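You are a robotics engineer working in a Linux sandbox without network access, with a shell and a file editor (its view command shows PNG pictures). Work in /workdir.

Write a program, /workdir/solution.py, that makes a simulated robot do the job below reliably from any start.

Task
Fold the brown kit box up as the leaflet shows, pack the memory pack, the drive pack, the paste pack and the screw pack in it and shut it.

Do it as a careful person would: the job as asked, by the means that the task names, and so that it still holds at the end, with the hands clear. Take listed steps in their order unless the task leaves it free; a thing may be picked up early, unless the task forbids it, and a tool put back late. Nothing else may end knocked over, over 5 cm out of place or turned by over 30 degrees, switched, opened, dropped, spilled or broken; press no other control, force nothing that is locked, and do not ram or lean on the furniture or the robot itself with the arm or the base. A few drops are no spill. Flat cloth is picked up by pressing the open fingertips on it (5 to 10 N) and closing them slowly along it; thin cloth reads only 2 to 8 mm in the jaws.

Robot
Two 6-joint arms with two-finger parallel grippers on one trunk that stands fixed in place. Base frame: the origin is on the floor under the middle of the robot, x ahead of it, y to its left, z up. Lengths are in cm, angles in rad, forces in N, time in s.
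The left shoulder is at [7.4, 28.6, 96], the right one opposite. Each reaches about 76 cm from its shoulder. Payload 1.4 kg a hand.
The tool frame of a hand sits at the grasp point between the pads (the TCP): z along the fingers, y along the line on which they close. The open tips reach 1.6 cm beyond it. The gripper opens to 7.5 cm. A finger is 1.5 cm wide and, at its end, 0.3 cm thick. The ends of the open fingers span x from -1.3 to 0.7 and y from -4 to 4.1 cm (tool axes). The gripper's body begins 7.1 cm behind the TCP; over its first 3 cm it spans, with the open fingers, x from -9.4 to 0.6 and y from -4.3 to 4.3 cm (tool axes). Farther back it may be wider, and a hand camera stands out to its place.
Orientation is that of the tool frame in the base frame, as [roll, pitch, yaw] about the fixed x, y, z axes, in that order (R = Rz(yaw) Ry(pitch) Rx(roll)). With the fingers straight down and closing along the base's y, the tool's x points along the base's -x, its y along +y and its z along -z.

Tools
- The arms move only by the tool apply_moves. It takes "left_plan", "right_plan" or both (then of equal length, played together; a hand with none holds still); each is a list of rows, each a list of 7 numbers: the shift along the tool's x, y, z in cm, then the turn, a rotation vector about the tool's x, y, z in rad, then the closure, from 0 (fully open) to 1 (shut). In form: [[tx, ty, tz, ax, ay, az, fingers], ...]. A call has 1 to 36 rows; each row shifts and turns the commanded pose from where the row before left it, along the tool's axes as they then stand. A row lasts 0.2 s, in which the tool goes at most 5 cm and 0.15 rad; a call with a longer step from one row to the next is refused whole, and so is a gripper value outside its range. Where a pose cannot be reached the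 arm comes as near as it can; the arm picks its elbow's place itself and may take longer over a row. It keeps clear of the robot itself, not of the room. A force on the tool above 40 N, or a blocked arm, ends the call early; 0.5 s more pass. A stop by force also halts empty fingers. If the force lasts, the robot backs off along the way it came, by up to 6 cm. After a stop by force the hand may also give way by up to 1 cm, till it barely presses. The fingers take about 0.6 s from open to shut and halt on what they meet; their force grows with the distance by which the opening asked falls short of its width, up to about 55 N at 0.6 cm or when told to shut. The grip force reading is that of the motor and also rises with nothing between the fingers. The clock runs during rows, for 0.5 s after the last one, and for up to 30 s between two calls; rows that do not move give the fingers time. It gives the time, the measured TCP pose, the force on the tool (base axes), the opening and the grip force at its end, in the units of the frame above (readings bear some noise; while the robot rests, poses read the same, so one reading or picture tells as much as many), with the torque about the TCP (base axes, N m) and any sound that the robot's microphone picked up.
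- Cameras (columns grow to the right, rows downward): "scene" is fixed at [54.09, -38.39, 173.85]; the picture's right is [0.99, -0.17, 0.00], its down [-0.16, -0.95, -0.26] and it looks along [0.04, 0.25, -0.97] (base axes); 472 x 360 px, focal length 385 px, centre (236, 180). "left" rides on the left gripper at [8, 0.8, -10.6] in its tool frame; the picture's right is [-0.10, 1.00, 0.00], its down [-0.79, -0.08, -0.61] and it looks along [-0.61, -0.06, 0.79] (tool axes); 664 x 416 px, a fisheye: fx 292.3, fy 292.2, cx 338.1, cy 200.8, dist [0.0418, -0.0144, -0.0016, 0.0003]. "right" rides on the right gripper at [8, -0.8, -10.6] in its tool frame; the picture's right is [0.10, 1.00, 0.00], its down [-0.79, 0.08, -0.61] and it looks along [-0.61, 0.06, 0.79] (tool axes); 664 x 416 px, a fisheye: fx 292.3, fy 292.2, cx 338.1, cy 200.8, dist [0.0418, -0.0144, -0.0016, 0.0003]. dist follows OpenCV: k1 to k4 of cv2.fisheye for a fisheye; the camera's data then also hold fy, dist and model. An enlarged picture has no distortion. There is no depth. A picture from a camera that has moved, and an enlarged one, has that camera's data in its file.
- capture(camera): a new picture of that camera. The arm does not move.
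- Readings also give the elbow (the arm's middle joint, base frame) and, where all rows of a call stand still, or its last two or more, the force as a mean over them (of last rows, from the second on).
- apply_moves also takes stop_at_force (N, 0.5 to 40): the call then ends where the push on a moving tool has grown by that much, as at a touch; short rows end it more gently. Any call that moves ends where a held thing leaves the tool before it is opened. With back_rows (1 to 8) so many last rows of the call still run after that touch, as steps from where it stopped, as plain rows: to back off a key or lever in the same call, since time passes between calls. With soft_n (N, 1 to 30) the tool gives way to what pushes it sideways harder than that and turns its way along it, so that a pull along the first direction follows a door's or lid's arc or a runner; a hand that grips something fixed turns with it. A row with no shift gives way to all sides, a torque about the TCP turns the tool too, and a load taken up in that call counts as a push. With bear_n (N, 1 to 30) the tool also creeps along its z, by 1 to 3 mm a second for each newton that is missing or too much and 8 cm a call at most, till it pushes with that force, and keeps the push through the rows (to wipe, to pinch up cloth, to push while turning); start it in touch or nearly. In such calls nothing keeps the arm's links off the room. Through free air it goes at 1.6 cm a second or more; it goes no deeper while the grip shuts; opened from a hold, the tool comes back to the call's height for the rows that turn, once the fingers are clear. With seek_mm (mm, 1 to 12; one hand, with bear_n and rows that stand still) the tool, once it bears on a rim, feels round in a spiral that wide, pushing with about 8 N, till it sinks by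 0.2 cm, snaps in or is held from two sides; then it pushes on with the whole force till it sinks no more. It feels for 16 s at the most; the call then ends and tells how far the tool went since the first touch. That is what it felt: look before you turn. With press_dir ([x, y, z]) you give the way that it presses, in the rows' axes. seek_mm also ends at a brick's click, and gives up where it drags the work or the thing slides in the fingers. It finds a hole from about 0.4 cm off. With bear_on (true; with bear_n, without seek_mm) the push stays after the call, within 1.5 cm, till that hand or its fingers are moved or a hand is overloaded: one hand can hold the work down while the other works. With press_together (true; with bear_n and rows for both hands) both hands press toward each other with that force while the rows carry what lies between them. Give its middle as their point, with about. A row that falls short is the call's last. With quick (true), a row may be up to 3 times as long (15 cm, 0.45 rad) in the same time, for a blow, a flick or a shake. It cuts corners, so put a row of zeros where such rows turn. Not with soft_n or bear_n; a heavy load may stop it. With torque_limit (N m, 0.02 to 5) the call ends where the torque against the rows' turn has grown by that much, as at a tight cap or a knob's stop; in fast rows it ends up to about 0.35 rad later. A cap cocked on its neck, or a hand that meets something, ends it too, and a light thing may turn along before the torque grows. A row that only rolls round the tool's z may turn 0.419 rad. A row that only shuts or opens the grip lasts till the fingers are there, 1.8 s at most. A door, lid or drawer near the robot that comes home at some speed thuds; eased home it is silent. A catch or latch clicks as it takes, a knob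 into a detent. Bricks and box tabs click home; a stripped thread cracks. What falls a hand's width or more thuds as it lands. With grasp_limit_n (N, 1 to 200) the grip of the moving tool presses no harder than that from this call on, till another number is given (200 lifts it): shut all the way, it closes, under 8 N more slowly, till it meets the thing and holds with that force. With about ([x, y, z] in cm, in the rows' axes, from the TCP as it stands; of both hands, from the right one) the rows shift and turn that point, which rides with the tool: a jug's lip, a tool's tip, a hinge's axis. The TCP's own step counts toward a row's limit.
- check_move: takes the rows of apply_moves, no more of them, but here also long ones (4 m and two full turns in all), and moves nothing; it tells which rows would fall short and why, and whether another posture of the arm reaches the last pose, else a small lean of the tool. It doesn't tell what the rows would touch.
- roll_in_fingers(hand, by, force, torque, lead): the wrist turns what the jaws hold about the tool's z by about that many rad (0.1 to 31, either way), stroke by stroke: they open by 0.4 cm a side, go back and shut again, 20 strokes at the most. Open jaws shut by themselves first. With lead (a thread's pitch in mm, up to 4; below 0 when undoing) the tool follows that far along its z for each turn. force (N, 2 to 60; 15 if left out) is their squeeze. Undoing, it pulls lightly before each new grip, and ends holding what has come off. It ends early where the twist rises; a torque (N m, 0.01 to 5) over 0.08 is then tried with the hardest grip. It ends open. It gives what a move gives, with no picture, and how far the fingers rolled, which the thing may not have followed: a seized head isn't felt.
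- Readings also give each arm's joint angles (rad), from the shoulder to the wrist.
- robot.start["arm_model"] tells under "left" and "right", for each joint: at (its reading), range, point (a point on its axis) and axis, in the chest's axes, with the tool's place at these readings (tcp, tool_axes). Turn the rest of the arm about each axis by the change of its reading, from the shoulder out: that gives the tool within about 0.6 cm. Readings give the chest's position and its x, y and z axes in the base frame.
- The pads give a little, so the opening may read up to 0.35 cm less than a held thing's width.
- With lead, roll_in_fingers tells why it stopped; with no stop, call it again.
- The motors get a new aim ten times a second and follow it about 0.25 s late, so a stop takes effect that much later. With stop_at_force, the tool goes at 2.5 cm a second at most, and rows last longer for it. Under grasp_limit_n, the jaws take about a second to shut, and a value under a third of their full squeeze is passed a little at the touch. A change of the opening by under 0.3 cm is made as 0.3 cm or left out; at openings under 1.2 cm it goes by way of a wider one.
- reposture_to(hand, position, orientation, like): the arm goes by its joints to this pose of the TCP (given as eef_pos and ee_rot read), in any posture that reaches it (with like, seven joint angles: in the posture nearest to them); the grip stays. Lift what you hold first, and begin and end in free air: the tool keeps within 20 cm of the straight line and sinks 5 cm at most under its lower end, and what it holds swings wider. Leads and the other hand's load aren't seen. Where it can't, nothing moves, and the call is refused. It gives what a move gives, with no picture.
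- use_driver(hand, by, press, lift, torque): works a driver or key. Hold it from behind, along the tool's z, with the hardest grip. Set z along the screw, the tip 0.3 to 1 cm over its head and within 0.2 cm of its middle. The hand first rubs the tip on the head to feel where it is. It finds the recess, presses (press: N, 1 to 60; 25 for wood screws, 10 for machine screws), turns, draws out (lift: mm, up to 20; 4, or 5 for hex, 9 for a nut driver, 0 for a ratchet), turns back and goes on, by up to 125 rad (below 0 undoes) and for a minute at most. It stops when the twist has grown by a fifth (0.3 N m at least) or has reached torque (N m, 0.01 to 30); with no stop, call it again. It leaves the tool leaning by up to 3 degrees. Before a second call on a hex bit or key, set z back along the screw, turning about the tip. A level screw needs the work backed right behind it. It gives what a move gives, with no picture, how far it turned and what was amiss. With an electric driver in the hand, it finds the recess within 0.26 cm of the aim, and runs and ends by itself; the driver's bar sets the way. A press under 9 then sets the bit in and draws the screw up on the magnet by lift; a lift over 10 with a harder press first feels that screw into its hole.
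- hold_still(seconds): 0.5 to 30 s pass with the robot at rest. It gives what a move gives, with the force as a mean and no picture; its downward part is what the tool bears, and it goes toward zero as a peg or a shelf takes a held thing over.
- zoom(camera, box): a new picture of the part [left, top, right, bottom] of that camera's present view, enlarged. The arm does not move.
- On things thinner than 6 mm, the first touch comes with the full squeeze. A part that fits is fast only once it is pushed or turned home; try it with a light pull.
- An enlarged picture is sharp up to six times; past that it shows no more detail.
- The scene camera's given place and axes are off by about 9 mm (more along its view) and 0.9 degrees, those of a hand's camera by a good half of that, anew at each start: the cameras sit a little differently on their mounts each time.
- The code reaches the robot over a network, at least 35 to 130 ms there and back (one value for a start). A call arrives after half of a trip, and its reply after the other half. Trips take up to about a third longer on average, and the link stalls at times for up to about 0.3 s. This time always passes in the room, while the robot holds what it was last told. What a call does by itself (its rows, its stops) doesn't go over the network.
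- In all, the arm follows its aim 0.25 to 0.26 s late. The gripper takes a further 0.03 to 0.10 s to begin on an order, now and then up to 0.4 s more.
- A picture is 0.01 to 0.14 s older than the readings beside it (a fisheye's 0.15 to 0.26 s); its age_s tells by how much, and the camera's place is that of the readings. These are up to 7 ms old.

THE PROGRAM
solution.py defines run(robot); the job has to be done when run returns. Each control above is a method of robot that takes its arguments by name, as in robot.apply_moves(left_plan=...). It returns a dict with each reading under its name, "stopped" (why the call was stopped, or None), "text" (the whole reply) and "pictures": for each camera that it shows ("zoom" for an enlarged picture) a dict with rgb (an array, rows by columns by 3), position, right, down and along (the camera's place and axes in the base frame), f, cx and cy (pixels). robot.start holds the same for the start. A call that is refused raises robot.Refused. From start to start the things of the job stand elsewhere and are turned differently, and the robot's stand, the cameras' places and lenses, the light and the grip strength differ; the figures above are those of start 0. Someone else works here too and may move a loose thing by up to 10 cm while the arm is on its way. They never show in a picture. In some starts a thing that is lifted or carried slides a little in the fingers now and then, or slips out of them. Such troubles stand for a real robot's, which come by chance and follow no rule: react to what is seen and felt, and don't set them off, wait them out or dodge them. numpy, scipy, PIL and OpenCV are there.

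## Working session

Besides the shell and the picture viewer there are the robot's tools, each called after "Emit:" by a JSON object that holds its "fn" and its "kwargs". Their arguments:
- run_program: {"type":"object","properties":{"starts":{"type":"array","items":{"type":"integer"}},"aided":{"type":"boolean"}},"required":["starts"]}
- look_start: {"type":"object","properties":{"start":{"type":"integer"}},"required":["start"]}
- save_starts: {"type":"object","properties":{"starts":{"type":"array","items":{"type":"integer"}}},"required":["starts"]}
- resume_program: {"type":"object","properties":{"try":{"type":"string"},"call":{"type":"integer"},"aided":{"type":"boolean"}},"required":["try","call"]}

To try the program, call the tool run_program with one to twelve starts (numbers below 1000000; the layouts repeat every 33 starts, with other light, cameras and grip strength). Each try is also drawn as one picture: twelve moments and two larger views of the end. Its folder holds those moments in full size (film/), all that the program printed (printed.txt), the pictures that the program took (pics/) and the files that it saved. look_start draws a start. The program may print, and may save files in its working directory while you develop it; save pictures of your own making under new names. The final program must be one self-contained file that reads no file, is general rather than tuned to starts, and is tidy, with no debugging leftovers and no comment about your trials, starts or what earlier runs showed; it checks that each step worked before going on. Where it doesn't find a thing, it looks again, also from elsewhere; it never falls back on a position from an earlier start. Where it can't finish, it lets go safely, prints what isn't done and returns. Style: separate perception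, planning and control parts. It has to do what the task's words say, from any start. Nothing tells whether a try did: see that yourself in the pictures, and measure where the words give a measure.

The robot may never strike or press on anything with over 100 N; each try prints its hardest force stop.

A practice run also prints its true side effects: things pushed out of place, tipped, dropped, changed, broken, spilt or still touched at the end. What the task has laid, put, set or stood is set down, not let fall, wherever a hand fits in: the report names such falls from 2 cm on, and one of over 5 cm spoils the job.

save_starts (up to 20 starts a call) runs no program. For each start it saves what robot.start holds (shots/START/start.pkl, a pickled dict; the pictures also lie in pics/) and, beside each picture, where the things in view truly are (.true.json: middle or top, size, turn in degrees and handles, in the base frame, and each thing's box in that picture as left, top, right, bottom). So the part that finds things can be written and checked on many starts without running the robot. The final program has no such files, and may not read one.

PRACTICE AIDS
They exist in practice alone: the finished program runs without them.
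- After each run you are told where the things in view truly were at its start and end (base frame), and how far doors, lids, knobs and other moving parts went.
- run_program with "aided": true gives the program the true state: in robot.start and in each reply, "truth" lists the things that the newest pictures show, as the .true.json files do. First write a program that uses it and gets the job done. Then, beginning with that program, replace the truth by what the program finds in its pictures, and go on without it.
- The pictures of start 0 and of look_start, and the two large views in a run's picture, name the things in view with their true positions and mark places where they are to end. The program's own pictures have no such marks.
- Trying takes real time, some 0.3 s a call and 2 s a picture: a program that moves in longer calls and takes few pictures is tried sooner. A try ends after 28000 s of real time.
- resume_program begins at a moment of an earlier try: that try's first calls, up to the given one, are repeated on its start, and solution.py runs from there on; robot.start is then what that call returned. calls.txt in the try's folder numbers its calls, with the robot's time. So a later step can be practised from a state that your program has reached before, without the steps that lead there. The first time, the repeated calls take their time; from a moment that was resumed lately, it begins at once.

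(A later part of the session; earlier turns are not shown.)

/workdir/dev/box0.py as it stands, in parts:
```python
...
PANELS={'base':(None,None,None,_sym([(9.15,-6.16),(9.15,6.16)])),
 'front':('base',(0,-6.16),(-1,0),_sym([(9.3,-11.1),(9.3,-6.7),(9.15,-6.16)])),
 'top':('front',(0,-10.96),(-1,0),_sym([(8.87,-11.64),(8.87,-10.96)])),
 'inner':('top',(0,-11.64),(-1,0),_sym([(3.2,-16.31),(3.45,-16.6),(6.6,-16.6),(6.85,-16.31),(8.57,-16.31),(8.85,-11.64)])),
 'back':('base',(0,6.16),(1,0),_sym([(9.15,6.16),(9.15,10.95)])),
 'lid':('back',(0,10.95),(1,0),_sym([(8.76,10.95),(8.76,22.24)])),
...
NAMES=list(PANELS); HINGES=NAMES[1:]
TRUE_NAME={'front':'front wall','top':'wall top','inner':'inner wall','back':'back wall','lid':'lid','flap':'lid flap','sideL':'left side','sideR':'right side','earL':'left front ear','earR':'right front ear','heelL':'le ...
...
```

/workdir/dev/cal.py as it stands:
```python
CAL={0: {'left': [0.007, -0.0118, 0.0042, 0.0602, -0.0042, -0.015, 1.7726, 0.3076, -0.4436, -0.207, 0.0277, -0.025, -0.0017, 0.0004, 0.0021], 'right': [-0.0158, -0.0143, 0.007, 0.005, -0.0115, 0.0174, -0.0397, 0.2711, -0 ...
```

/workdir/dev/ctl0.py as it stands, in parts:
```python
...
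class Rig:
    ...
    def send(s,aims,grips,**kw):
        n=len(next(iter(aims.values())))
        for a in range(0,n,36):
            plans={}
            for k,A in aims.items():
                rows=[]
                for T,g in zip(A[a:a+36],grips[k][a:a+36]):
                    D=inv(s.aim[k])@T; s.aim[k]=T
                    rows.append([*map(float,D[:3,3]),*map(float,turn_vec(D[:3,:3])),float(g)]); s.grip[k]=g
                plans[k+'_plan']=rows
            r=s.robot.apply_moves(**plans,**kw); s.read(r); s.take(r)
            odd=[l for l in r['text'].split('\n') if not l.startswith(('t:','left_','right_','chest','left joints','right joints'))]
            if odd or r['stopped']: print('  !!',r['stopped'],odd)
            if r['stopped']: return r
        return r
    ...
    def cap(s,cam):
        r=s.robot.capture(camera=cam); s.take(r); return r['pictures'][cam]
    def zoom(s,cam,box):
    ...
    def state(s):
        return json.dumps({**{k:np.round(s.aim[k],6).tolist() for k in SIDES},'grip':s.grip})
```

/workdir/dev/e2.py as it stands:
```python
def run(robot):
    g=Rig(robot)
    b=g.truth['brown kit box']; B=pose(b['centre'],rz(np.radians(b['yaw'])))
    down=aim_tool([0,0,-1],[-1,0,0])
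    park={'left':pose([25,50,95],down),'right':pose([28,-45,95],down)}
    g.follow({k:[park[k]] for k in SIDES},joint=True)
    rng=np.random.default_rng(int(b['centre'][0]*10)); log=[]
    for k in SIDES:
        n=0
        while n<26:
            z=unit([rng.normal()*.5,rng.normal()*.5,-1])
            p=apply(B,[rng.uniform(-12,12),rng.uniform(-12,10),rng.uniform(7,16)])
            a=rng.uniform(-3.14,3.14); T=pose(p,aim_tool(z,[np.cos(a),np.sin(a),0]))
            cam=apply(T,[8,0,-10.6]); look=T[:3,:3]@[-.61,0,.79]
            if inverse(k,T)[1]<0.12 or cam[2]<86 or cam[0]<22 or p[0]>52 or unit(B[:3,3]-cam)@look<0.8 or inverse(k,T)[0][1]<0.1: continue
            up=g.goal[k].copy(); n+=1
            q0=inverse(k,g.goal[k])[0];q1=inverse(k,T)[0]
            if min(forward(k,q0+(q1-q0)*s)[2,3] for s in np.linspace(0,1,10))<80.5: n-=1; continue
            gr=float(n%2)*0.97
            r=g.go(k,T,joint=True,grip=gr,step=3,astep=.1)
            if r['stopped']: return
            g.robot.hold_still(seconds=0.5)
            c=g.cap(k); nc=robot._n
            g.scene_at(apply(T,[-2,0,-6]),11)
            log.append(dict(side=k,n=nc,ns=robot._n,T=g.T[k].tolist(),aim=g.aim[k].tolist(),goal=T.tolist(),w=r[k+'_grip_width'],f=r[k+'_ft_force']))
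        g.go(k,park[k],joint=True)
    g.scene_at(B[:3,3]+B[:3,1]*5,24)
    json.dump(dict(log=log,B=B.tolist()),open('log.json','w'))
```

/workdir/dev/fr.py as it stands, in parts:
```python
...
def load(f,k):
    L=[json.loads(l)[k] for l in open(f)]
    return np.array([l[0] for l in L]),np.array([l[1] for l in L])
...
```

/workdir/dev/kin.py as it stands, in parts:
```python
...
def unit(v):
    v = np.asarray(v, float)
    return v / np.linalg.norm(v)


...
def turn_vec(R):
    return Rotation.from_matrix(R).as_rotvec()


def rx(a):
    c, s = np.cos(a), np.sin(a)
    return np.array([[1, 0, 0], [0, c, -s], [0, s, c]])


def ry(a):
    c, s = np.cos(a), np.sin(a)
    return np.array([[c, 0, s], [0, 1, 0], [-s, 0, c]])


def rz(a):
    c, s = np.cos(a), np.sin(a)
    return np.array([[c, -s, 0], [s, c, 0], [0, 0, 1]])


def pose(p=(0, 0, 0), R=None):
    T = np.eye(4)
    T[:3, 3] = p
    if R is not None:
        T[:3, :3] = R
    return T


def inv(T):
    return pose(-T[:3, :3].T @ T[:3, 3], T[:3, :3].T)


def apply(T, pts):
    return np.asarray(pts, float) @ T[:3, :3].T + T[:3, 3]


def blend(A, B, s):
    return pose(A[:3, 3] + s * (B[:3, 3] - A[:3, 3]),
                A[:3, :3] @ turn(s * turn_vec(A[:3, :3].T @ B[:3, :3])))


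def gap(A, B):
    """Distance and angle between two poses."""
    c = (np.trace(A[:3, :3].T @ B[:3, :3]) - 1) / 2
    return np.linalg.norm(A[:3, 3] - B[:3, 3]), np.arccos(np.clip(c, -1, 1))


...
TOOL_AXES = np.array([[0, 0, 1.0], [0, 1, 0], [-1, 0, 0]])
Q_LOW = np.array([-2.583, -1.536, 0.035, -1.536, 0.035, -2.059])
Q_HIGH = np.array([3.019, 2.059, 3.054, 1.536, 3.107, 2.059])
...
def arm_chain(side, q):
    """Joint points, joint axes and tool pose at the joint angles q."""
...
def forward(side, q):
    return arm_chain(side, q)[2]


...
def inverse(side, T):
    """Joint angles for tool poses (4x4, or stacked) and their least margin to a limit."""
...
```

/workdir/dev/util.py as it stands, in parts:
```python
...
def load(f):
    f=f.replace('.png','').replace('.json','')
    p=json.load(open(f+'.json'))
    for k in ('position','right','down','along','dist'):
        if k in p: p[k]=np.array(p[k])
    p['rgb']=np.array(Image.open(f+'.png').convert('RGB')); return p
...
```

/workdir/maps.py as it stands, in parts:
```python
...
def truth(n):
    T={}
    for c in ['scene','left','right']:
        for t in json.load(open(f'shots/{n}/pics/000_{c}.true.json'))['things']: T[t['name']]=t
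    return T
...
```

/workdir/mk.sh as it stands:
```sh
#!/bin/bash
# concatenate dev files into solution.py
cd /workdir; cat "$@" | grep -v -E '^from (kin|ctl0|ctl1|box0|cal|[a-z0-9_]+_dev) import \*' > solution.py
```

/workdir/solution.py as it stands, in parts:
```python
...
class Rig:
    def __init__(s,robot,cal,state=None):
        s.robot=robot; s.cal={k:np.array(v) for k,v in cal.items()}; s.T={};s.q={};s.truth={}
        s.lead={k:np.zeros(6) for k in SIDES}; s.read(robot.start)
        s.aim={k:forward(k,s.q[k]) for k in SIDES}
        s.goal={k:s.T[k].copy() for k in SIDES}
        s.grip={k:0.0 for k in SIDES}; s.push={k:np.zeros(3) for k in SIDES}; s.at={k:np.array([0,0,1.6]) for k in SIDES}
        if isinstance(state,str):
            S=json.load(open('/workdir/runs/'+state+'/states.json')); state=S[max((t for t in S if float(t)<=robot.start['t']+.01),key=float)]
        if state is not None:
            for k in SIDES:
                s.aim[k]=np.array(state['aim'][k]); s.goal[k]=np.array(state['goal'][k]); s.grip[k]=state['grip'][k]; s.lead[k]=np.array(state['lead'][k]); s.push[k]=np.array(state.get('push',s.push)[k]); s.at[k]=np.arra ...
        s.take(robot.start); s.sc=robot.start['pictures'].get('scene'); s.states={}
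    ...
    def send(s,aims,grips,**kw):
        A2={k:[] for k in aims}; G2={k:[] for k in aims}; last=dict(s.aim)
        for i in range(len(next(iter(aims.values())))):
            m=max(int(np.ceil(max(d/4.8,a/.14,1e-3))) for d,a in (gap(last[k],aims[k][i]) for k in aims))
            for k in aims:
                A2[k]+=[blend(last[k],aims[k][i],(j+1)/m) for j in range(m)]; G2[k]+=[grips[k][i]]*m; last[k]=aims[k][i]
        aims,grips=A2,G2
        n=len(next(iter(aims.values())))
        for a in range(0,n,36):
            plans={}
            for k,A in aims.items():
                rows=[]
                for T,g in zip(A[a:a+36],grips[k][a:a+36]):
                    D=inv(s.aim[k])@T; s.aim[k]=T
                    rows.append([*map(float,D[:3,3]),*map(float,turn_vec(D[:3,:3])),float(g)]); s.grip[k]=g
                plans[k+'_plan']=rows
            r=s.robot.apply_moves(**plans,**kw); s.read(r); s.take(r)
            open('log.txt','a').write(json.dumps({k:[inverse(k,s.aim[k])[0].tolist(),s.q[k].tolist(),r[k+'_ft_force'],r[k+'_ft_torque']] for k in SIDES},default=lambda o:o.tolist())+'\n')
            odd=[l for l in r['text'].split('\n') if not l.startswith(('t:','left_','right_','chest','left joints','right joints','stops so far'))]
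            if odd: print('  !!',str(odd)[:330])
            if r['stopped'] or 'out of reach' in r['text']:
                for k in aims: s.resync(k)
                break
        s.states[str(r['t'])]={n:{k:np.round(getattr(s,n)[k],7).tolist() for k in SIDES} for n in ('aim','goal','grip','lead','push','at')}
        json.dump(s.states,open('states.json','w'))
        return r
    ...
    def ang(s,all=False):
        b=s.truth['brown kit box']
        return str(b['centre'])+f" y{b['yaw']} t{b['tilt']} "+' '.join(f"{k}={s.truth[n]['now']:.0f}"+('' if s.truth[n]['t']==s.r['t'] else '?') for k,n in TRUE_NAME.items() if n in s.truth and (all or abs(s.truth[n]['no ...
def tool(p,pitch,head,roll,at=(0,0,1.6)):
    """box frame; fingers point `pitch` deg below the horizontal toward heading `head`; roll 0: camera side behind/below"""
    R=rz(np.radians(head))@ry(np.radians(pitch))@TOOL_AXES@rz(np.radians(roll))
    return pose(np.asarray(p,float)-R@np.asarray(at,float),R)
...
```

```bash
cd /workdir; cat > dev/ctl1.py <<'E'
from kin import *
import json
SIDES=("left","right")
FRICTION=np.array([0.0048,0.015,0.008,0.007,0.007,0.0078])
KQ=np.array([80,80,80,10,10,10.])
SAG=np.array([0,.001,.0015,.0045,.002,0]); PLAY=np.array([.003,.001,0,0,.001,0])
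np.set_printoptions(precision=2,suppress=True,linewidth=170)
def aim_tool(z,x):
    z=unit(z); x=unit(np.asarray(x,float)-np.dot(x,z)*z)
    return np.stack([x,np.cross(z,x),z],1)
def grav(side,q):
    P,A,T=arm_chain(side,q)
    ms=[(1,1.4,(P[1]+P[2])/2),(2,1.0,(P[2]+P[3])/2),(3,0.47,(P[3]+P[4])/2),(4,0.4,P[4]+T[:3,2]*2),(5,0.7,P[4]+T[:3,2]*8+T[:3,0]*.3)]
    return np.array([sum(A[j]@np.cross(c-P[j],[0,0,-9.81*m])/100 for l,m,c in ms if l>=j) for j in range(6)])
KEEP=('aim','goal','grip','way','push','at','bias')
class Rig:
    def __init__(s,robot,cal,state=None):
        s.robot=robot; s.cal={k:np.array(v) for k,v in cal.items()}; s.T={};s.q={};s.truth={}
        s.way={k:np.zeros(6) for k in SIDES}; s.bias={k:np.array([0,-.003,0,0,0,0.]) for k in SIDES}
        s.grip={k:0.0 for k in SIDES}; s.push={k:np.zeros(3) for k in SIDES}; s.at={k:np.array([0,0,1.6]) for k in SIDES}
        s.read(robot.start)
        s.aim={k:forward(k,s.q[k]) for k in SIDES}
        s.goal={k:s.T[k].copy() for k in SIDES}
        if isinstance(state,str):
            S=json.load(open('/workdir/runs/'+state+'/states.json')); state=S[max((t for t in S if float(t)<=robot.start['t']+.01),key=float)]
            for n in KEEP:
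                for k in SIDES: getattr(s,n)[k]=np.array(state[n][k])
            s.read(robot.start)
        s.take(robot.start); s.sc=robot.start.get('pictures',{}).get('scene'); s.states={}
    def dq(s,k,q): return s.cal[k][:6]+SAG*grav(k,q)
    def to_q(s,k,T):
        q,m=inverse(k,pose(-s.cal[k][6:9])@T); q=q-s.dq(k,q)
        return q,min(m,(q-Q_LOW).min(),(Q_HIGH-q).min())
    def to_T(s,k,q): return pose(s.cal[k][6:9])@forward(k,q+s.dq(k,q))
    def take(s,r):
        for t in r.get('truth',[]) or []: s.truth[t['name'].replace('brown kit box ','')]=dict(t,t=r.get('t',s.r.get('t')))
    def read(s,r):
        s.r=r
        for k in SIDES:
            s.q[k]=np.array(r[k+'_joint angles'])[[0,1,3,4,5,6]]
            s.T[k]=s.to_T(k,s.q[k]-PLAY*s.way[k])
    def send(s,aims,grips,**kw):
        A2={k:[] for k in aims}; G2={k:[] for k in aims}; last=dict(s.aim)
        for i in range(len(next(iter(aims.values())))):
            m=max(int(np.ceil(max(d/4.8,a/.14,1e-3))) for d,a in (gap(last[k],aims[k][i]) for k in aims))
            for k in aims:
                A2[k]+=[blend(last[k],aims[k][i],(j+1)/m) for j in range(m)]; G2[k]+=[grips[k][i]]*m; last[k]=aims[k][i]
        aims,grips=A2,G2
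        n=len(next(iter(aims.values())))
        for a in range(0,n,36):
            plans={}
            for k,A in aims.items():
                rows=[]
                for T,g in zip(A[a:a+36],grips[k][a:a+36]):
                    D=inv(s.aim[k])@T; s.aim[k]=T
                    rows.append([*map(float,D[:3,3]),*map(float,turn_vec(D[:3,:3])),float(g)]); s.grip[k]=g
                plans[k+'_plan']=rows
            r=s.robot.apply_moves(**plans,**kw); s.read(r); s.take(r)
            odd=[l for l in r['text'].split('\n') if not l.startswith(('t:','left_','right_','chest','left joints','right joints','stops so far'))]
            if odd: print('  !!',str(odd)[:330])
            if r['stopped'] or 'out of reach' in r['text']:
                for k in aims: s.resync(k)
                break
        s.states[str(r['t'])]={n:{k:np.round(getattr(s,n)[k],7).tolist() for k in SIDES} for n in KEEP}
        json.dump(s.states,open('states.json','w'))
        return r
    def resync(s,k):
        s.aim[k]=forward(k,s.q[k]); s.goal[k]=s.T[k].copy(); s.way[k]=np.zeros(6); s.push[k]=np.zeros(3)
    def follow(s,paths,step=2.0,astep=0.08,grip=None,joint=False,push=None,free=False,**kw):
        n=len(next(iter(paths.values()))); Q={k:[] for k in paths}; last=dict(s.goal); G={k:[] for k in paths}
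        for i in range(n):
            m=1
            for k in paths:
                d,a=gap(last[k],paths[k][i]); m=max(m,int(np.ceil(max(d/step,a/astep)*(1.4 if joint else 1))))
            for k in paths:
                q0,(q1,mg)=s.to_q(k,last[k])[0],s.to_q(k,paths[k][i])
                if mg<0.0: print('  margin',k,i,mg,q1)
                for j in range(1,m+1):
                    Q[k].append(q0+(q1-q0)*j/m if joint else s.to_q(k,blend(last[k],paths[k][i],j/m))[0])
                last[k]=paths[k][i]
        aims={}; run={}
        for k in paths:
            F0=s.push[k]; F1=np.asarray((push or {}).get(k,F0),float); s.push[k]=F1
            x=s.to_q(k,s.goal[k])[0] if F0.any() else s.q[k]-PLAY*s.way[k]; aims[k]=[]; run[k]=np.zeros(6)
            for i,q in enumerate(Q[k]):
                d=q-x; go=np.abs(d)>.001
                run[k]=np.where(go,np.where(np.sign(d)==s.way[k],run[k],0)+np.abs(d),run[k])
                s.way[k]=np.where(go,np.sign(d),s.way[k]); x=np.where(go,q,x)
                P,A,T=arm_chain(k,q); F=F0+(F1-F0)*min(1,(i+1)/min(3,len(Q[k])))
                tau=np.cross(A,apply(T,s.at[k])-P)@F/100
                aims[k].append(forward(k,np.clip(x+tau/KQ+s.bias[k]+s.way[k]*(FRICTION+PLAY),Q_LOW+.003,Q_HIGH-.003)))
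            s.goal[k]=paths[k][-1]
            gk=(grip or {}).get(k,s.grip[k])
            G[k]=list(np.linspace(*gk,len(aims[k]))) if isinstance(gk,tuple) else [gk]*len(aims[k])
            Q[k]=x
        r=s.send(aims,G,**kw)
        for k in paths:
            if (free or joint) and not s.push[k].any() and not r['stopped']:
                e=Q[k]+PLAY*s.way[k]-s.q[k]
                s.bias[k]=s.bias[k]+np.where(run[k]>.008,0.3*np.clip(e,-.01,.01),0)
        return r
    def go(s,k,T,grip=None,push=None,**kw):
        return s.follow({k:T if isinstance(T,list) else [T]},grip=None if grip is None else {k:grip},push=None if push is None else {k:push},**kw)
    def settle(s,k,n=3,tol=0.12):
        for i in range(n):
            if gap(s.T[k],s.goal[k])[0]<tol: break
            s.go(k,s.goal[k],free=True)
        return gap(s.T[k],s.goal[k])
    def fingers(s,k,g,**kw):
        return s.send({k:[s.aim[k]]},{k:[g]},**kw)
    def wait(s,t=.5):
        r=s.robot.hold_still(seconds=t); s.read(r); s.take(r); return r
    def cap(s,cam):
        r=s.robot.capture(camera=cam); s.take(r); return r['pictures'][cam]
    def zoom(s,cam,box):
        r=s.robot.zoom(camera=cam,box=[float(b) for b in box]); s.take(r); return r['pictures']['zoom']
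    def scene_at(s,p,half):
        if s.sc is None: s.sc=s.cap('scene')
        c=s.sc
        d=np.asarray(p)-c['position'];z=d@c['along'];u=c['cx']+c['f']*(d@c['right'])/z;v=c['cy']+c['f']*(d@c['down'])/z;h=half*c['f']/z
        return s.zoom('scene',[max(0,u-h*1.3),max(0,v-h),min(472,u+h*1.3),min(360,v+h)])
    def box(s):
        b=s.truth['brown kit box']; return pose([*b['centre'][:2],74],rz(np.radians(b['yaw'])))
    def A(s,n): return s.truth[TRUE_NAME[n]]['now']
    def ang(s,all=False):
        b=s.truth['brown kit box']
        return f"{b['centre'][0]},{b['centre'][1]} y{b['yaw']:.0f} "+(f"TILT{b['tilt']} " if b['tilt'] else '')+' '.join(f"{k}={s.truth[n]['now']:.0f}"+('' if s.truth[n]['t']==s.r['t'] else '?') for k,n in TRUE_NAME.items() if n in s.truth and (all or abs(s.truth[n]['now'])>.4))
def tool(p,pitch,head,roll,at=(0,0,1.6)):
    """box frame; fingers point `pitch` deg below the horizontal toward heading `head`; roll 0: camera side behind/below"""
    R=rz(np.radians(head))@ry(np.radians(pitch))@TOOL_AXES@rz(np.radians(roll))
    return pose(np.asarray(p,float)-R@np.asarray(at,float),R)
E
cat > dev/e5.py <<'E'
def run(robot):
    g=Rig(robot,CAL[9]); B=g.box(); k='left'
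    def rep(tag):
        w=g.r[k+'_grip_width']; M=inv(g.box())@g.T[k]
        print(tag,'in',apply(M,(0,w/2,1.6))[1:],'out',apply(M,(0,-w/2,1.6))[1:],'Fz',round(g.r[k+'_ft_force'][2]),'w',w,g.r[k+'_finger_force'],g.ang()[14:])
    def Lh(B,z,lean,w,v):
        R=rx(-np.radians(lean))@tool([0,0,0],90,0,0)[:3,:3]
        return B@pose(np.array([-11.2,v,z])-R@[0,w/2,1.6],R)
    first=True
    for top,S in ((25,6),(40,8),(55,8),(65,8)):
        print('---',top,S); B=g.box(); l0=-3.5; v0=-4.9
        g.go(k,Lh(B,5,l0,7.5,v0),grip=0,joint=first,push=[0,0,0],free=True); first=False
        g.go(k,Lh(B,1.0,l0,7.5,v0),free=True); rep('air'); g.settle(k)
        g.go(k,Lh(B,.28,l0,7.5,v0),step=.3); g.go(k,[Lh(B,.28,l0,7.5,v0)]*3,push=[0,0,-11])
        g.fingers(k,1,grasp_limit_n=S); rep('close')
        w=g.r['left_grip_width']
        for a in [x for x in (10,25,40,55,65) if x<=top]:
            g.go(k,Lh(B,.28,a,w,v0-(7.5-w)/2),step=.5,astep=.05); rep(f'lean {a}')
            if g.r['left_grip_width']<3: break
        g.fingers(k,0); rep('open')
        g.go(k,pose([0,0,5])@g.goal[k],push=[0,0,0]); g.wait(5); rep('up')
E
./mk.sh dev/kin.py dev/box0.py dev/cal.py dev/ctl1.py dev/e5.py
```

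```text
(no output)
```

Emit:
{"fn": "run_program", "kwargs": {"starts": [9], "aided": true}}

```text
start 9: the program ran to its end; ended at 100 s after 50 calls; force stops 1, the hardest at 41 N; side effects: none; picture: runs/018_start9/film.png
truly, at the start (base frame, cm): brown kit box middle [45.8, 12.2, 74.1], turned -29.0 degrees; memory pack middle [63.8, -6.5, 75.2], turned -46.0 degrees; brown kit box inside top [45.9, 12.3, 74.3], turned -29.0 degrees; drive pack middle [68.8, -1.6, 75.2], turned -46.0 degrees; paste pack middle [58.7, -11.3, 75.3], turned -46.0 degrees; screw pack middle [53.8, -15.9, 75.3], turned -46.0 degrees; brown kit box left front ear middle [31.5, 10.2, 74.1], turned to -0.0 degrees (shut 90.0, open 0.0); brown kit box left side middle [35.8, 17.8, 74.1], turned to 0.0 degrees (shut 90.0, open 0.0); brown kit box front wall middle [41.7, 4.7, 74.1], turned to -0.0 degrees (shut 90.0, open 0.0); brown kit box wall top middle [40.3, 2.3, 74.1], turned to -0.0 degrees (shut 90.0, open 0.0); brown kit box inner wall middle [39.0, -0.1, 74.1], turned to -0.0 degrees (shut 90.0, open 0.0); brown kit box left back ear middle [39.9, 25.2, 74.1], turned to 0.0 degrees (shut 90.0, open 0.0); brown kit box back wall middle [50.0, 19.7, 74.1], turned to -0.0 degrees (shut 90.0, open 0.0); brown kit box right front ear middle [51.7, -1.1, 74.1], turned to -0.0 degrees (shut 90.0, open 0.0); brown kit box left lid wing middle [45.0, 32.0, 74.1], turned to 0.0 degrees (shut 90.0, open 0.0); brown kit box right side middle [55.9, 6.5, 74.1], turned to 0.0 degrees (shut 90.0, open 0.0)
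truly, at the end (base frame, cm): brown kit box middle [46.5, 12.9, 74.2], turned -34.0 degrees; memory pack middle [63.8, -6.5, 75.2], turned -46.0 degrees; brown kit box inside top [46.6, 13.0, 74.3], turned -34.0 degrees; drive pack middle [68.8, -1.6, 75.2], turned -46.0 degrees; paste pack middle [58.7, -11.3, 75.3], turned -46.0 degrees; screw pack middle [53.8, -15.9, 75.3], turned -46.0 degrees; brown kit box left front ear middle [32.8, 13.2, 76.6], turned to 56.7 degrees (shut 90.0, open 0.0); brown kit box left side middle [37.0, 19.4, 74.2], turned to -0.0 degrees (shut 90.0, open 0.0); brown kit box front wall middle [41.7, 5.8, 74.2], turned to 0.0 degrees (shut 90.0, open 0.0); brown kit box wall top middle [40.1, 3.5, 74.2], turned to 0.0 degrees (shut 90.0, open 0.0); brown kit box inner wall middle [38.6, 1.3, 74.2], turned to 0.0 degrees (shut 90.0, open 0.0); brown kit box left back ear middle [41.8, 26.4, 74.2], turned to 0.0 degrees (shut 90.0, open 0.0); brown kit box back wall middle [51.3, 19.9, 74.2], turned to -0.0 degrees (shut 90.0, open 0.0); brown kit box left lid wing middle [47.4, 32.7, 74.2], turned to 0.0 degrees (shut 90.0, open 0.0); brown kit box right front ear middle [51.1, -0.9, 74.2], turned to 0.0 degrees (shut 90.0, open 0.0); brown kit box right side middle [56.1, 6.3, 74.2], turned to 0.0 degrees (shut 90.0, open 0.0)
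truly, parts that move: brown kit box left front ear turns from 90 (shut) to 0 (open) degrees: -0 at the start, -0.1 to 115.6 on the way, 56.7 at the end; brown kit box left side turns from 90 (shut) to 0 (open) degrees: 0 at the start, 0 to 0 on the way, -0 at the end; brown kit box front wall turns from 90 (shut) to 0 (open) degrees: -0 at the start, -0 to -0 on the way, 0 at the end; brown kit box wall top turns from 90 (shut) to 0 (open) degrees: -0 at the start, -0 to -0 on the way, 0 at the end; brown kit box inner wall turns from 90 (shut) to 0 (open) degrees: -0 at the start, -0 to -0 on the way, 0 at the end; brown kit box left back ear turns from 90 (shut) to 0 (open) degrees: 0 at the start, 0 to 0 on the way, 0 at the end; brown kit box back wall turns from 90 (shut) to 0 (open) degrees: -0 at the start, -0 to -0 on the way, -0 at the end; brown kit box right front ear turns from 90 (shut) to 0 (open) degrees: -0 at the start, -0 to -0 on the way, 0 at the end
--- 25 6
air in [-5.    0.95] out [-12.49   0.53] Fz 3 w 7.5 0.0  
close in [-5.76  0.17] out [-11.89  -0.08] Fz 14 w 6.14 9.0  
lean 10 in [-5.66  0.15] out [-11.66   1.16] Fz 8 w 6.08 6.4  earL=13
lean 25 in [-6.17  0.21] out [-10.64   2.17] Fz 11 w 4.88 0.0  earL=5
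  !! ["left hand out of reach, approached as far as the arm can: row 1 (row 1: the arm can't take that pose from this posture; short by 0.0 cm and 0.052 rad)"]
open in [-6.11  0.32] out [-12.73   3.67] Fz 4 w 7.42 0.0  earL=4
up in [-5.35  2.88] out [-12.15   5.91] Fz -2 w 7.44 0.1  earL=4
--- 40 8
air in [-3.03  0.94] out [-10.4    0.14] Fz 19 w 7.42 0.1  
close in [-8.44  0.01] out [-10.08  -0.01] Fz 29 w 1.64 5.7  
lean 10 in [-8.46  0.03] out [-8.46  0.03] Fz 25 w 0.0 0.9  
open in [-8.33  0.04] out [-15.28   2.35] Fz 28 w 7.32 0.0  
up in [-6.05  2.5 ] out [-13.43   3.62] Fz -1 w 7.48 0.0  earL=5
--- 55 8
  !! ['stopped in row 2 (left hand): the force on the tool passed its limit at 41 N (the readings are from after the stop); the commanded pose is now the measured one']
air in [-3.76  1.03] out [-11.21   0.31] Fz 0 w 7.48 0.1  
close in [-5.98  0.19] out [-11.86  -0.03] Fz 12 w 5.88 10.3  earL=5
lean 10 in [-6.    0.19] out [-11.7    1.23] Fz 9 w 5.8 5.8  earL=18
lean 25 in [-6.01  0.31] out [-11.05   2.67] Fz 10 w 5.56 9.3  earL=33
lean 40 in [-5.88  0.27] out [-10.11   3.81] Fz 10 w 5.52 8.3  earL=48
lean 55 in [-5.78  0.28] out [-8.93  4.78] Fz 11 w 5.5 6.5  earL=64
open in [-5.59  0.19] out [-9.68  6.36] Fz 12 w 7.4 0.1  earL=29
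up in [-5.49  5.26] out [-9.67 11.49] Fz -2 w 7.5 0.2  earL=29
--- 65 8
air in [-5.7   1.14] out [-13.19   0.81] Fz 2 w 7.5 0.0  earL=29
close in [-5.92  0.17] out [-10.9   -0.07] Fz 13 w 4.98 7.2  earL=29
lean 10 in [-5.78  0.17] out [-10.67   0.97] Fz 11 w 4.96 5.8  earL=42
lean 25 in [-5.9   0.35] out [-10.18   2.24] Fz 12 w 4.68 6.7  earL=59
lean 40 in [-5.77  0.26] out [-9.35  3.17] Fz 13 w 4.62 5.2  earL=75
lean 55 in [-5.45  0.21] out [-7.03  2.27] Fz 10 w 2.6 0.0  earL=116
open in [-5.31  0.16] out [-9.35  6.34] Fz 14 w 7.38 0.0  earL=57
up in [-5.02  4.61] out [-9.27 10.79] Fz -2 w 7.5 0.0  earL=57
```

```bash
cd /workdir; head -14 runs/018_start9/calls.txt | tr '\n' ';'; cat > dev/e5.py <<'E'
def run(robot):
    g=Rig(robot,CAL[9],'018_start9'); k='left'
    print(inverse(k,g.aim[k])[0].round(3),g.q[k])
    short=lambda r:[l for l in r['text'].split('\n') if not l.startswith(('t:','left_','right_','chest','left joints','right joints','stops so far'))]
    for gr in (1,0):
        r=robot.check_move(left_plan=[[0,0,0,0,0,0,gr]]); print(r['text'][:300],list(r))
    r=robot.apply_moves(left_plan=[[0,0,0,0,0,0,1]]); print(short(r),r['left_joint angles'],r['left_grip_width'])
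    r=robot.apply_moves(left_plan=[[0,0,0,0,0,0,0]]); print(short(r),r['left_joint angles'])
    r=robot.apply_moves(left_plan=[[0,0,-3,0,0,0,0]]*3); print(short(r),r['left_joint angles'])
    g.read(r); print('expected',inverse(k,g.aim[k]@pose([0,0,-9]))[0].round(3))
    import time
    for dq in (0,.05,-.4):
        q=g.q[k]+dq; T=forward(k,q); t0=r['t']
        r=robot.reposture_to(hand=k,position=T[:3,3].tolist(),orientation=Rotation.from_matrix(T[:3,:3]).as_euler('xyz').tolist(),like=np.insert(q,2,0).tolist()) if dq>=0 else robot.reposture_to(hand=k,position=(g.aim[k][:3,3]+[10,-10,15]).tolist(),orientation=[3.14,0,2.5])
        g.read(r); print(short(r),r['t']-t0,((q-g.q[k])*1000).round(),r['left_eef_pos'])
        r=robot.apply_moves(left_plan=[[0,0,0,0,0,0,0]]); g.read(r); print('  ',((q-g.q[k])*1000).round())
E
./mk.sh dev/kin.py dev/box0.py dev/cal.py dev/ctl1.py dev/e5.py
```

```text
1 2.8 s apply_moves;2 3.8 s apply_moves;3 4.6 s apply_moves;4 5.8 s apply_moves;5 7.0 s apply_moves;6 12.5 s apply_moves;7 14.1 s apply_moves;8 15.9 s apply_moves;9 17.3 s apply_moves;10 18.5 s apply_moves;11 24.1 s hold_still;12 26.0 s apply_moves;13 27.0 s apply_moves;14 27.8 s apply_moves;
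```

Emit:
{"fn": "resume_program", "kwargs": {"try": "018_start9", "call": 8, "aided": true}}

```text
start 9: the program ran to its end; ended at 26 s after 11 calls; force stops 0; side effects: none; picture: runs/019_start9/film.png
truly, at the start (base frame, cm): brown kit box middle [45.8, 12.2, 74.1], turned -29.0 degrees; memory pack middle [63.8, -6.5, 75.2], turned -46.0 degrees; brown kit box inside top [45.9, 12.3, 74.3], turned -29.0 degrees; drive pack middle [68.8, -1.6, 75.2], turned -46.0 degrees; paste pack middle [58.7, -11.3, 75.3], turned -46.0 degrees; screw pack middle [53.8, -15.9, 75.3], turned -46.0 degrees; brown kit box left front ear middle [31.5, 10.2, 74.1], turned to -0.0 degrees (shut 90.0, open 0.0); brown kit box left side middle [35.8, 17.8, 74.1], turned to 0.0 degrees (shut 90.0, open 0.0); brown kit box front wall middle [41.7, 4.7, 74.1], turned to -0.0 degrees (shut 90.0, open 0.0); brown kit box wall top middle [40.3, 2.3, 74.1], turned to -0.0 degrees (shut 90.0, open 0.0); brown kit box inner wall middle [39.0, -0.1, 74.1], turned to -0.0 degrees (shut 90.0, open 0.0); brown kit box left back ear middle [39.9, 25.2, 74.1], turned to 0.0 degrees (shut 90.0, open 0.0); brown kit box back wall middle [50.0, 19.7, 74.1], turned to -0.0 degrees (shut 90.0, open 0.0); brown kit box right front ear middle [51.7, -1.1, 74.1], turned to -0.0 degrees (shut 90.0, open 0.0); brown kit box left lid wing middle [45.0, 32.0, 74.1], turned to 0.0 degrees (shut 90.0, open 0.0); brown kit box right side middle [55.9, 6.5, 74.1], turned to 0.0 degrees (shut 90.0, open 0.0)
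truly, at the end (base frame, cm): brown kit box middle [46.5, 13.2, 74.2], turned -34.0 degrees; memory pack middle [63.8, -6.5, 75.2], turned -46.0 degrees; brown kit box inside top [46.6, 13.4, 74.3], turned -34.0 degrees; drive pack middle [68.8, -1.6, 75.2], turned -46.0 degrees; paste pack middle [58.7, -11.3, 75.3], turned -46.0 degrees; screw pack middle [53.8, -15.9, 75.3], turned -46.0 degrees; brown kit box wall top middle [40.2, 3.9, 74.2], turned to -0.0 degrees (shut 90.0, open 0.0); brown kit box front wall middle [41.7, 6.2, 74.2], turned to 0.0 degrees (shut 90.0, open 0.0); brown kit box inner wall middle [38.6, 1.7, 74.2], turned to -0.0 degrees (shut 90.0, open 0.0); brown kit box right front ear middle [51.2, -0.5, 74.2], turned to 0.0 degrees (shut 90.0, open 0.0); brown kit box right side middle [56.1, 6.7, 74.2], turned to 0.0 degrees (shut 90.0, open 0.0); brown kit box left front ear middle [32.1, 12.5, 74.4], turned to 4.4 degrees (shut 90.0, open 0.0); brown kit box left side middle [37.0, 19.8, 74.2], turned to -0.0 degrees (shut 90.0, open 0.0); brown kit box back wall middle [51.3, 20.3, 74.2], turned to -0.0 degrees (shut 90.0, open 0.0); brown kit box right back ear middle [60.9, 13.8, 74.2], turned to -0.0 degrees (shut 90.0, open 0.0); goods tray middle [61.2, -8.9, 74.6], turned -46.0 degrees
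truly, parts that move: brown kit box left front ear turns from 90 (shut) to 0 (open) degrees: -0 at the start, -0 to 12.7 on the way, 4.4 at the end; brown kit box left side turns from 90 (shut) to 0 (open) degrees: 0 at the start, 0 to 0 on the way, -0 at the end; brown kit box front wall turns from 90 (shut) to 0 (open) degrees: -0 at the start, -0 to -0 on the way, 0 at the end; brown kit box wall top turns from 90 (shut) to 0 (open) degrees: -0 at the start, -0 to -0 on the way, -0 at the end; brown kit box inner wall turns from 90 (shut) to 0 (open) degrees: -0 at the start, -0 to -0 on the way, -0 at the end; brown kit box left back ear turns from 90 (shut) to 0 (open) degrees: 0 at the start, 0 to 0 on the way, 0 at the end; brown kit box back wall turns from 90 (shut) to 0 (open) degrees: -0 at the start, -0.1 to -0 on the way, -0 at the end; brown kit box right front ear turns from 90 (shut) to 0 (open) degrees: -0 at the start, -0 to -0 on the way, 0 at the end
[ 0.41  0.73  1.88  0.59  1.19 -0.12] [ 0.42  0.69  1.87  0.63  1.14 -0.09]
every row is in reach ['stopped', 'text', 'every row is in reach', 'truth', 'pictures']
every row is in reach ['stopped', 'text', 'every row is in reach', 'truth', 'pictures']
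[] [0.41, 0.695, 0.0, 1.868, 0.63, 1.145, -0.098] 3.56
["left hand out of reach, approached as far as the arm can: row 1 (row 1: the arm can't take that pose from this posture; short by 0.0 cm and 0.052 rad)"] [0.417, 0.684, 0.0, 1.862, 0.663, 1.075, -0.089]
[] [0.288, 0.604, 0.0, 1.761, 0.909, 1.143, -0.23]
expected [ 0.32  0.57  1.76  0.91  1.2  -0.21]
[] 0.8000000000000007 [-2.  0.  0.  1.  0.  0.] [34.16, 15.34, 82.27]
   [-2.  0.  0.  1.  0.  0.]
[] 0.7999999999999972 [ 5. 10. 10.  3.  4. 12.] [30.74, 15.64, 80.89]
   [ 5. 10.  6.  3.  4. 12.]
[] 1.5999999999999979 [-709. -810.  850. -956. -780. -590.] [42.57, 2.46, 89.95]
   [-711. -810.  850. -955. -778. -590.]
```

```bash
cd /workdir
cat maps.py | head -50
```

```text
import pickle,json,numpy as np,cv2
def truth(n):
    T={}
    for c in ['scene','left','right']:
        for t in json.load(open(f'shots/{n}/pics/000_{c}.true.json'))['things']: T[t['name']]=t
    return T
if __name__=='__main__':
  S=2.6
  tiles=[]
  for n in range(33):
    s=pickle.load(open(f'shots/{n}/start.pkl','rb'));p=s['pictures']['scene']
    ys=60-np.arange(int(120*S))/S; xs=100-np.arange(int(100*S))/S
    X,Y=np.meshgrid(xs,ys,indexing='ij')
    d=np.stack([X,Y,0*X+74],-1)-p['position']
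    z=d@p['along'];u=p['cx']+p['f']*(d@p['right'])/z;v=p['cy']+p['f']*(d@p['down'])/z
    im=cv2.remap(p['rgb'],u.astype('f4'),v.astype('f4'),cv2.INTER_LINEAR)
    px=lambda x,y:(int((60-y)*S),int((100-x)*S))
    for y in (30,-30):
        cv2.circle(im,px(6,y),int(48*S),(255,0,255),1);cv2.circle(im,px(6,y),int(66*S),(0,255,0),1)
    cv2.circle(im,px(40,0),3,(255,0,0),-1)
    cv2.putText(im,str(n),(5,20),0,0.7,(255,0,0),2)
    tiles.append(im)
    T=truth(n)
    print(n,[ (round(np.hypot(T[k]['centre'][0]-6,T[k]['centre'][1]-30)),round(np.hypot(T[k]['centre'][0]-6,T[k]['centre'][1]+30))) for k in ('brown kit box','drive pack','memory pack','paste pack','screw pack')])
  tiles+=[0*tiles[0]]*3
  im=np.vstack([np.hstack(tiles[i*6:i*6+6]) for i in range(6)])
  cv2.imwrite('tmp/s.png',im[...,::-1])
```

```bash
cd /workdir; cat > maps2.py <<'E'
import pickle,json,numpy as np,cv2,sys
sys.path.insert(0,'dev')
from box0 import *
from maps import truth
S=2.7
tiles=[]
X0,Y0,A0=map(float,sys.argv[1:4])
for n in range(33):
    s=pickle.load(open(f'shots/{n}/start.pkl','rb'));p=s['pictures']['scene']
    ys=50-np.arange(int(85*S))/S; xs=85-np.arange(int(80*S))/S
    X,Y=np.meshgrid(xs,ys,indexing='ij')
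    d=np.stack([X,Y,0*X+74],-1)-p['position']
    z=d@p['along'];u=p['cx']+p['f']*(d@p['right'])/z;v=p['cy']+p['f']*(d@p['down'])/z
    im=cv2.remap(p['rgb'],u.astype('f4'),v.astype('f4'),cv2.INTER_LINEAR)
    px=lambda x,y:(int((50-y)*S),int((85-x)*S))
    B=pose([X0,Y0,0],rz(np.radians(A0)))
    for k in NAMES:
        P=apply(B,[(*q,0) for q in PANELS[k][3]]); cv2.polylines(im,[np.array([px(*q[:2]) for q in P])],True,(255,255,0) if k!='base' else (255,0,0),1)
    cv2.putText(im,str(n),(5,20),0,0.7,(255,0,0),2)
    tiles.append(im)
tiles+=[0*tiles[0]]*2
im=np.vstack([np.hstack(tiles[i*7:i*7+7]) for i in range(5)])
cv2.imwrite('tmp/s.png',im[...,::-1])
E
python3 maps2.py 36 10 -45
```

```text
(no output)
```

View /workdir/tmp/s.png

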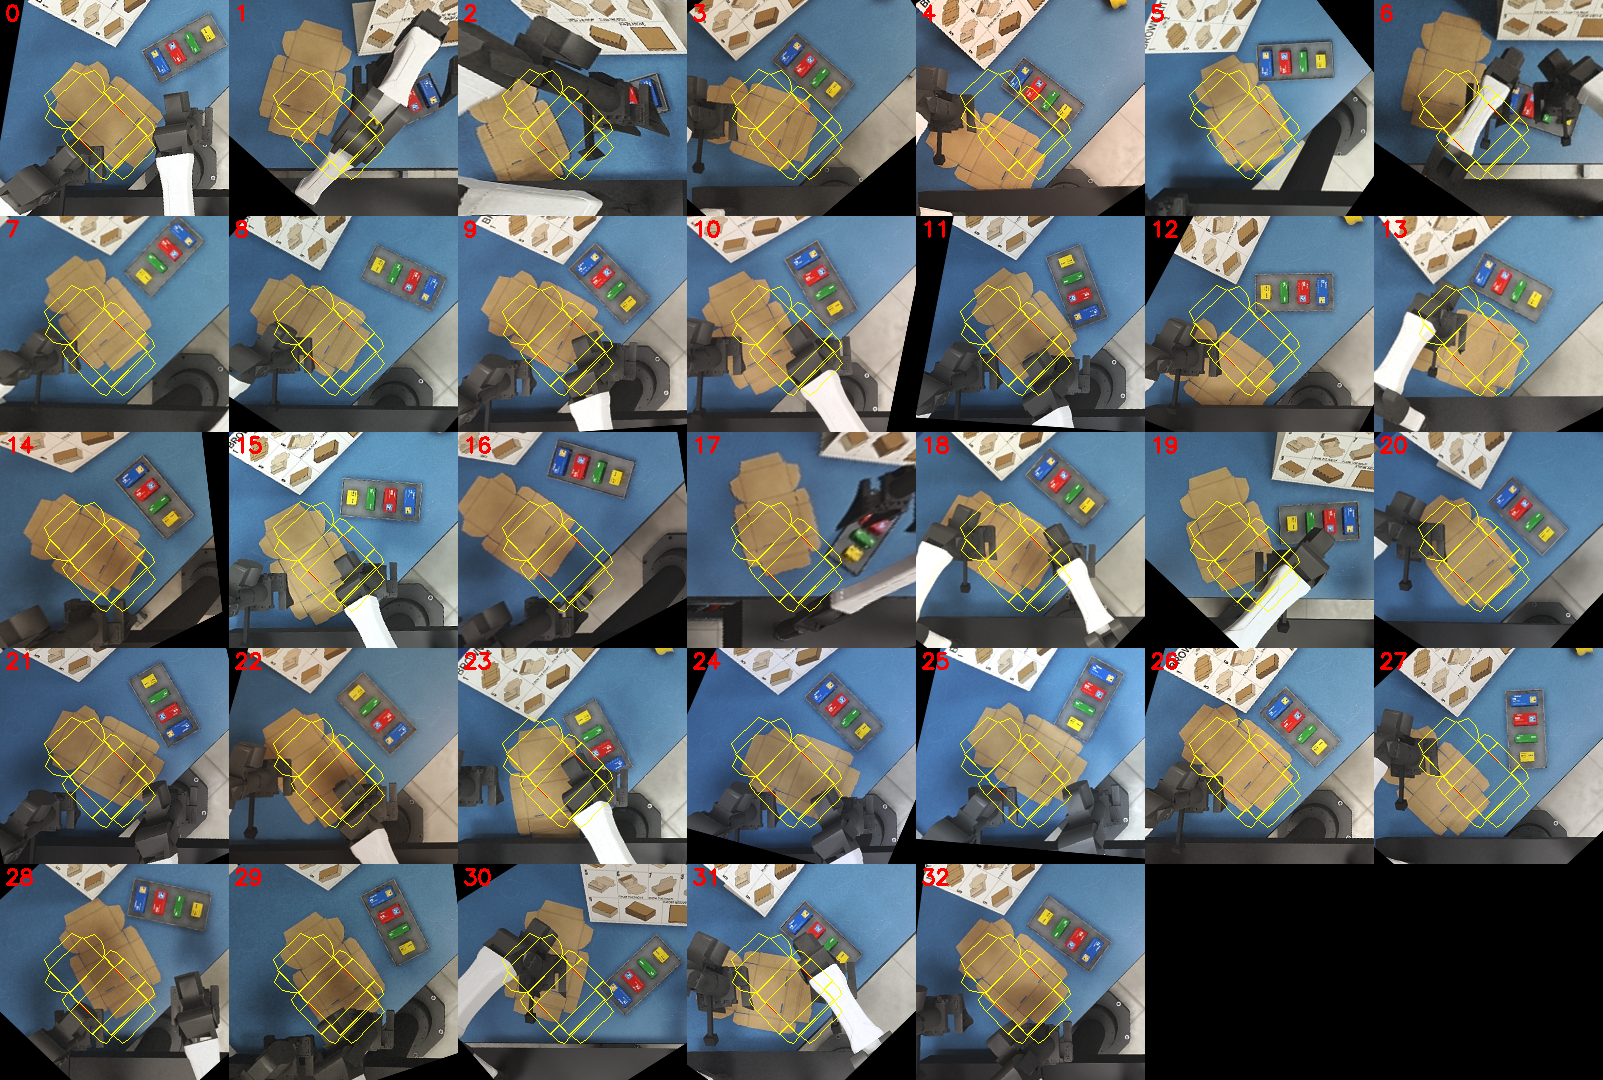

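```bash
cd /workdir; python3 - <<'E'
s=open('dev/ctl1.py').read()
s=s.replace("    def follow(s,","""    def anchor(s,k):
        q=s.q[k]+s.bias[k]; T=forward(k,q)
        r=s.robot.reposture_to(hand=k,position=T[:3,3].tolist(),orientation=Rotation.from_matrix(T[:3,:3]).as_euler('xyz').tolist(),like=np.insert(q,2,0).tolist())
        s.read(r); s.take(r); s.aim[k]=T; s.goal[k]=s.T[k].copy(); s.push[k]=np.zeros(3)
    def felt(s,k):
        e=inverse(k,s.aim[k])[0]-s.q[k]-s.bias[k]-s.way[k]*FRICTION
        P,A,T=arm_chain(k,s.q[k]); J=np.cross(A,apply(T,s.at[k])-P)/100
        W=1/(KQ*np.array([.002,.004,.004,.004,.003,.003]))
        return np.linalg.lstsq(J*W[:,None],e*KQ*W,rcond=None)[0]
    def follow(s,""")
s=s.replace("                for k in aims: s.resync(k)\n","                for k in aims:\n                    if r['stopped'] or k+' hand out of reach' in r['text']: s.anchor(k)\n")
open('dev/ctl1.py','w').write(s)
E
cat > dev/e5.py <<'E'
def run(robot):
    g=Rig(robot,CAL[9]); B=g.box(); k='left'; R=B[:3,:3]
    def rep(tag):
        w=g.r[k+'_grip_width']; M=inv(g.box())@g.T[k]
        print(tag,'out',apply(M,(0,w/2,1.6))[::2],'felt',(R.T@g.felt(k)).round(1),'w',w,g.ang())
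    def Lh(u,z,lean,w,at): return B@tool([u,2,z],90+lean,0,-90,(0,at*w/2,1.6))
    Rh=lambda z:B@tool([3,-9,z],58,90,0)
    g.follow({k:[Lh(-7.4,5,-3.5,7.5,-1)],'right':[Rh(8)]},joint=True,grip={'right':.3})
    g.go('right',Rh(1.5),free=True); g.go('right',Rh(.28),step=.5); g.go('right',[Rh(.28)]*3,push=[0,0,-10])
    g.go(k,Lh(-7.4,1,-3.5,7.5,-1),free=True); g.settle(k)
    g.go(k,Lh(-7.4,.28,-3.5,7.5,-1),step=.3); g.go(k,[Lh(-7.4,.28,-3.5,7.5,-1)]*3,push=[0,0,-11])
    g.fingers(k,1,grasp_limit_n=8); rep('close'); w=g.r['left_grip_width']
    for a in (15,30): g.go(k,Lh(-7.4-(7.5-w)/2,.28,a,w,-1),step=.5,astep=.05); rep(f'lean {a}')
    g.go(k,[g.goal[k]]*2,push=[0,0,0]); g.fingers(k,0,grasp_limit_n=200); g.anchor(k); rep('open')
    g.go(k,[Lh(-14.8,4,20,7.5,1),Lh(-14.8,1.5,-5,7.5,1),Lh(-14.8,.5,-8,7.5,1)],step=1); rep('ready'); g.at[k]=np.array([0,3.75,1.6])
    h0=4.78*np.sin(np.radians(g.A('sideL')))-.3
    def P(a):
        a=np.radians(a)
        if a<np.pi/2: return Lh(-9.15-4.78*np.cos(a)+.9*np.cos(a),min(4.78*np.sin(a)-h0*np.cos(a*0),3.3),-8,7.5,1)
        return Lh(-9.15-3.3*np.cos(a)-.15*np.sin(a),.14+3.3*np.sin(a)-.15*np.cos(a),-8,7.5,1)
    last=int(g.A('sideL'))
    for a in (20,35,60,90,120,150,170):
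        g.go(k,[P(b) for b in np.linspace(last,a,5)],step=.4); last=a; rep(f'sweep {a}')
    def release():
        g.go(k,[P(b) for b in np.linspace(170,90,5)]+[Lh(-13,3.3,-8,7.5,1)],step=1,push=[0,0,0]); rep('released'); g.wait(10); rep('10s')
    release()
    g.go(k,[P(b) for b in np.linspace(90,170,5)],step=1); g.wait(15); rep('held'); release()
    g.go(k,[P(b) for b in np.linspace(90,178,5)],step=1); g.go(k,[g.goal[k]]*3,push=[0,0,-8]); rep('pressed'); release()
    g.wait(30); rep('30s'); g.wait(30); rep('60s')
    for u in (-11,-12,-13): g.go(k,Lh(u,3.3,-8,.6,1)@pose([0,0,0]) if 0 else Lh(u-6.9,3.3,-8,7.5,1),step=1); rep('back')
    g.go(k,Lh(-13,3.3,-8,7.5,1),step=1); rep('free')
E
./mk.sh dev/kin.py dev/box0.py dev/cal.py dev/ctl1.py dev/e5.py
```

```text
(no output)
```

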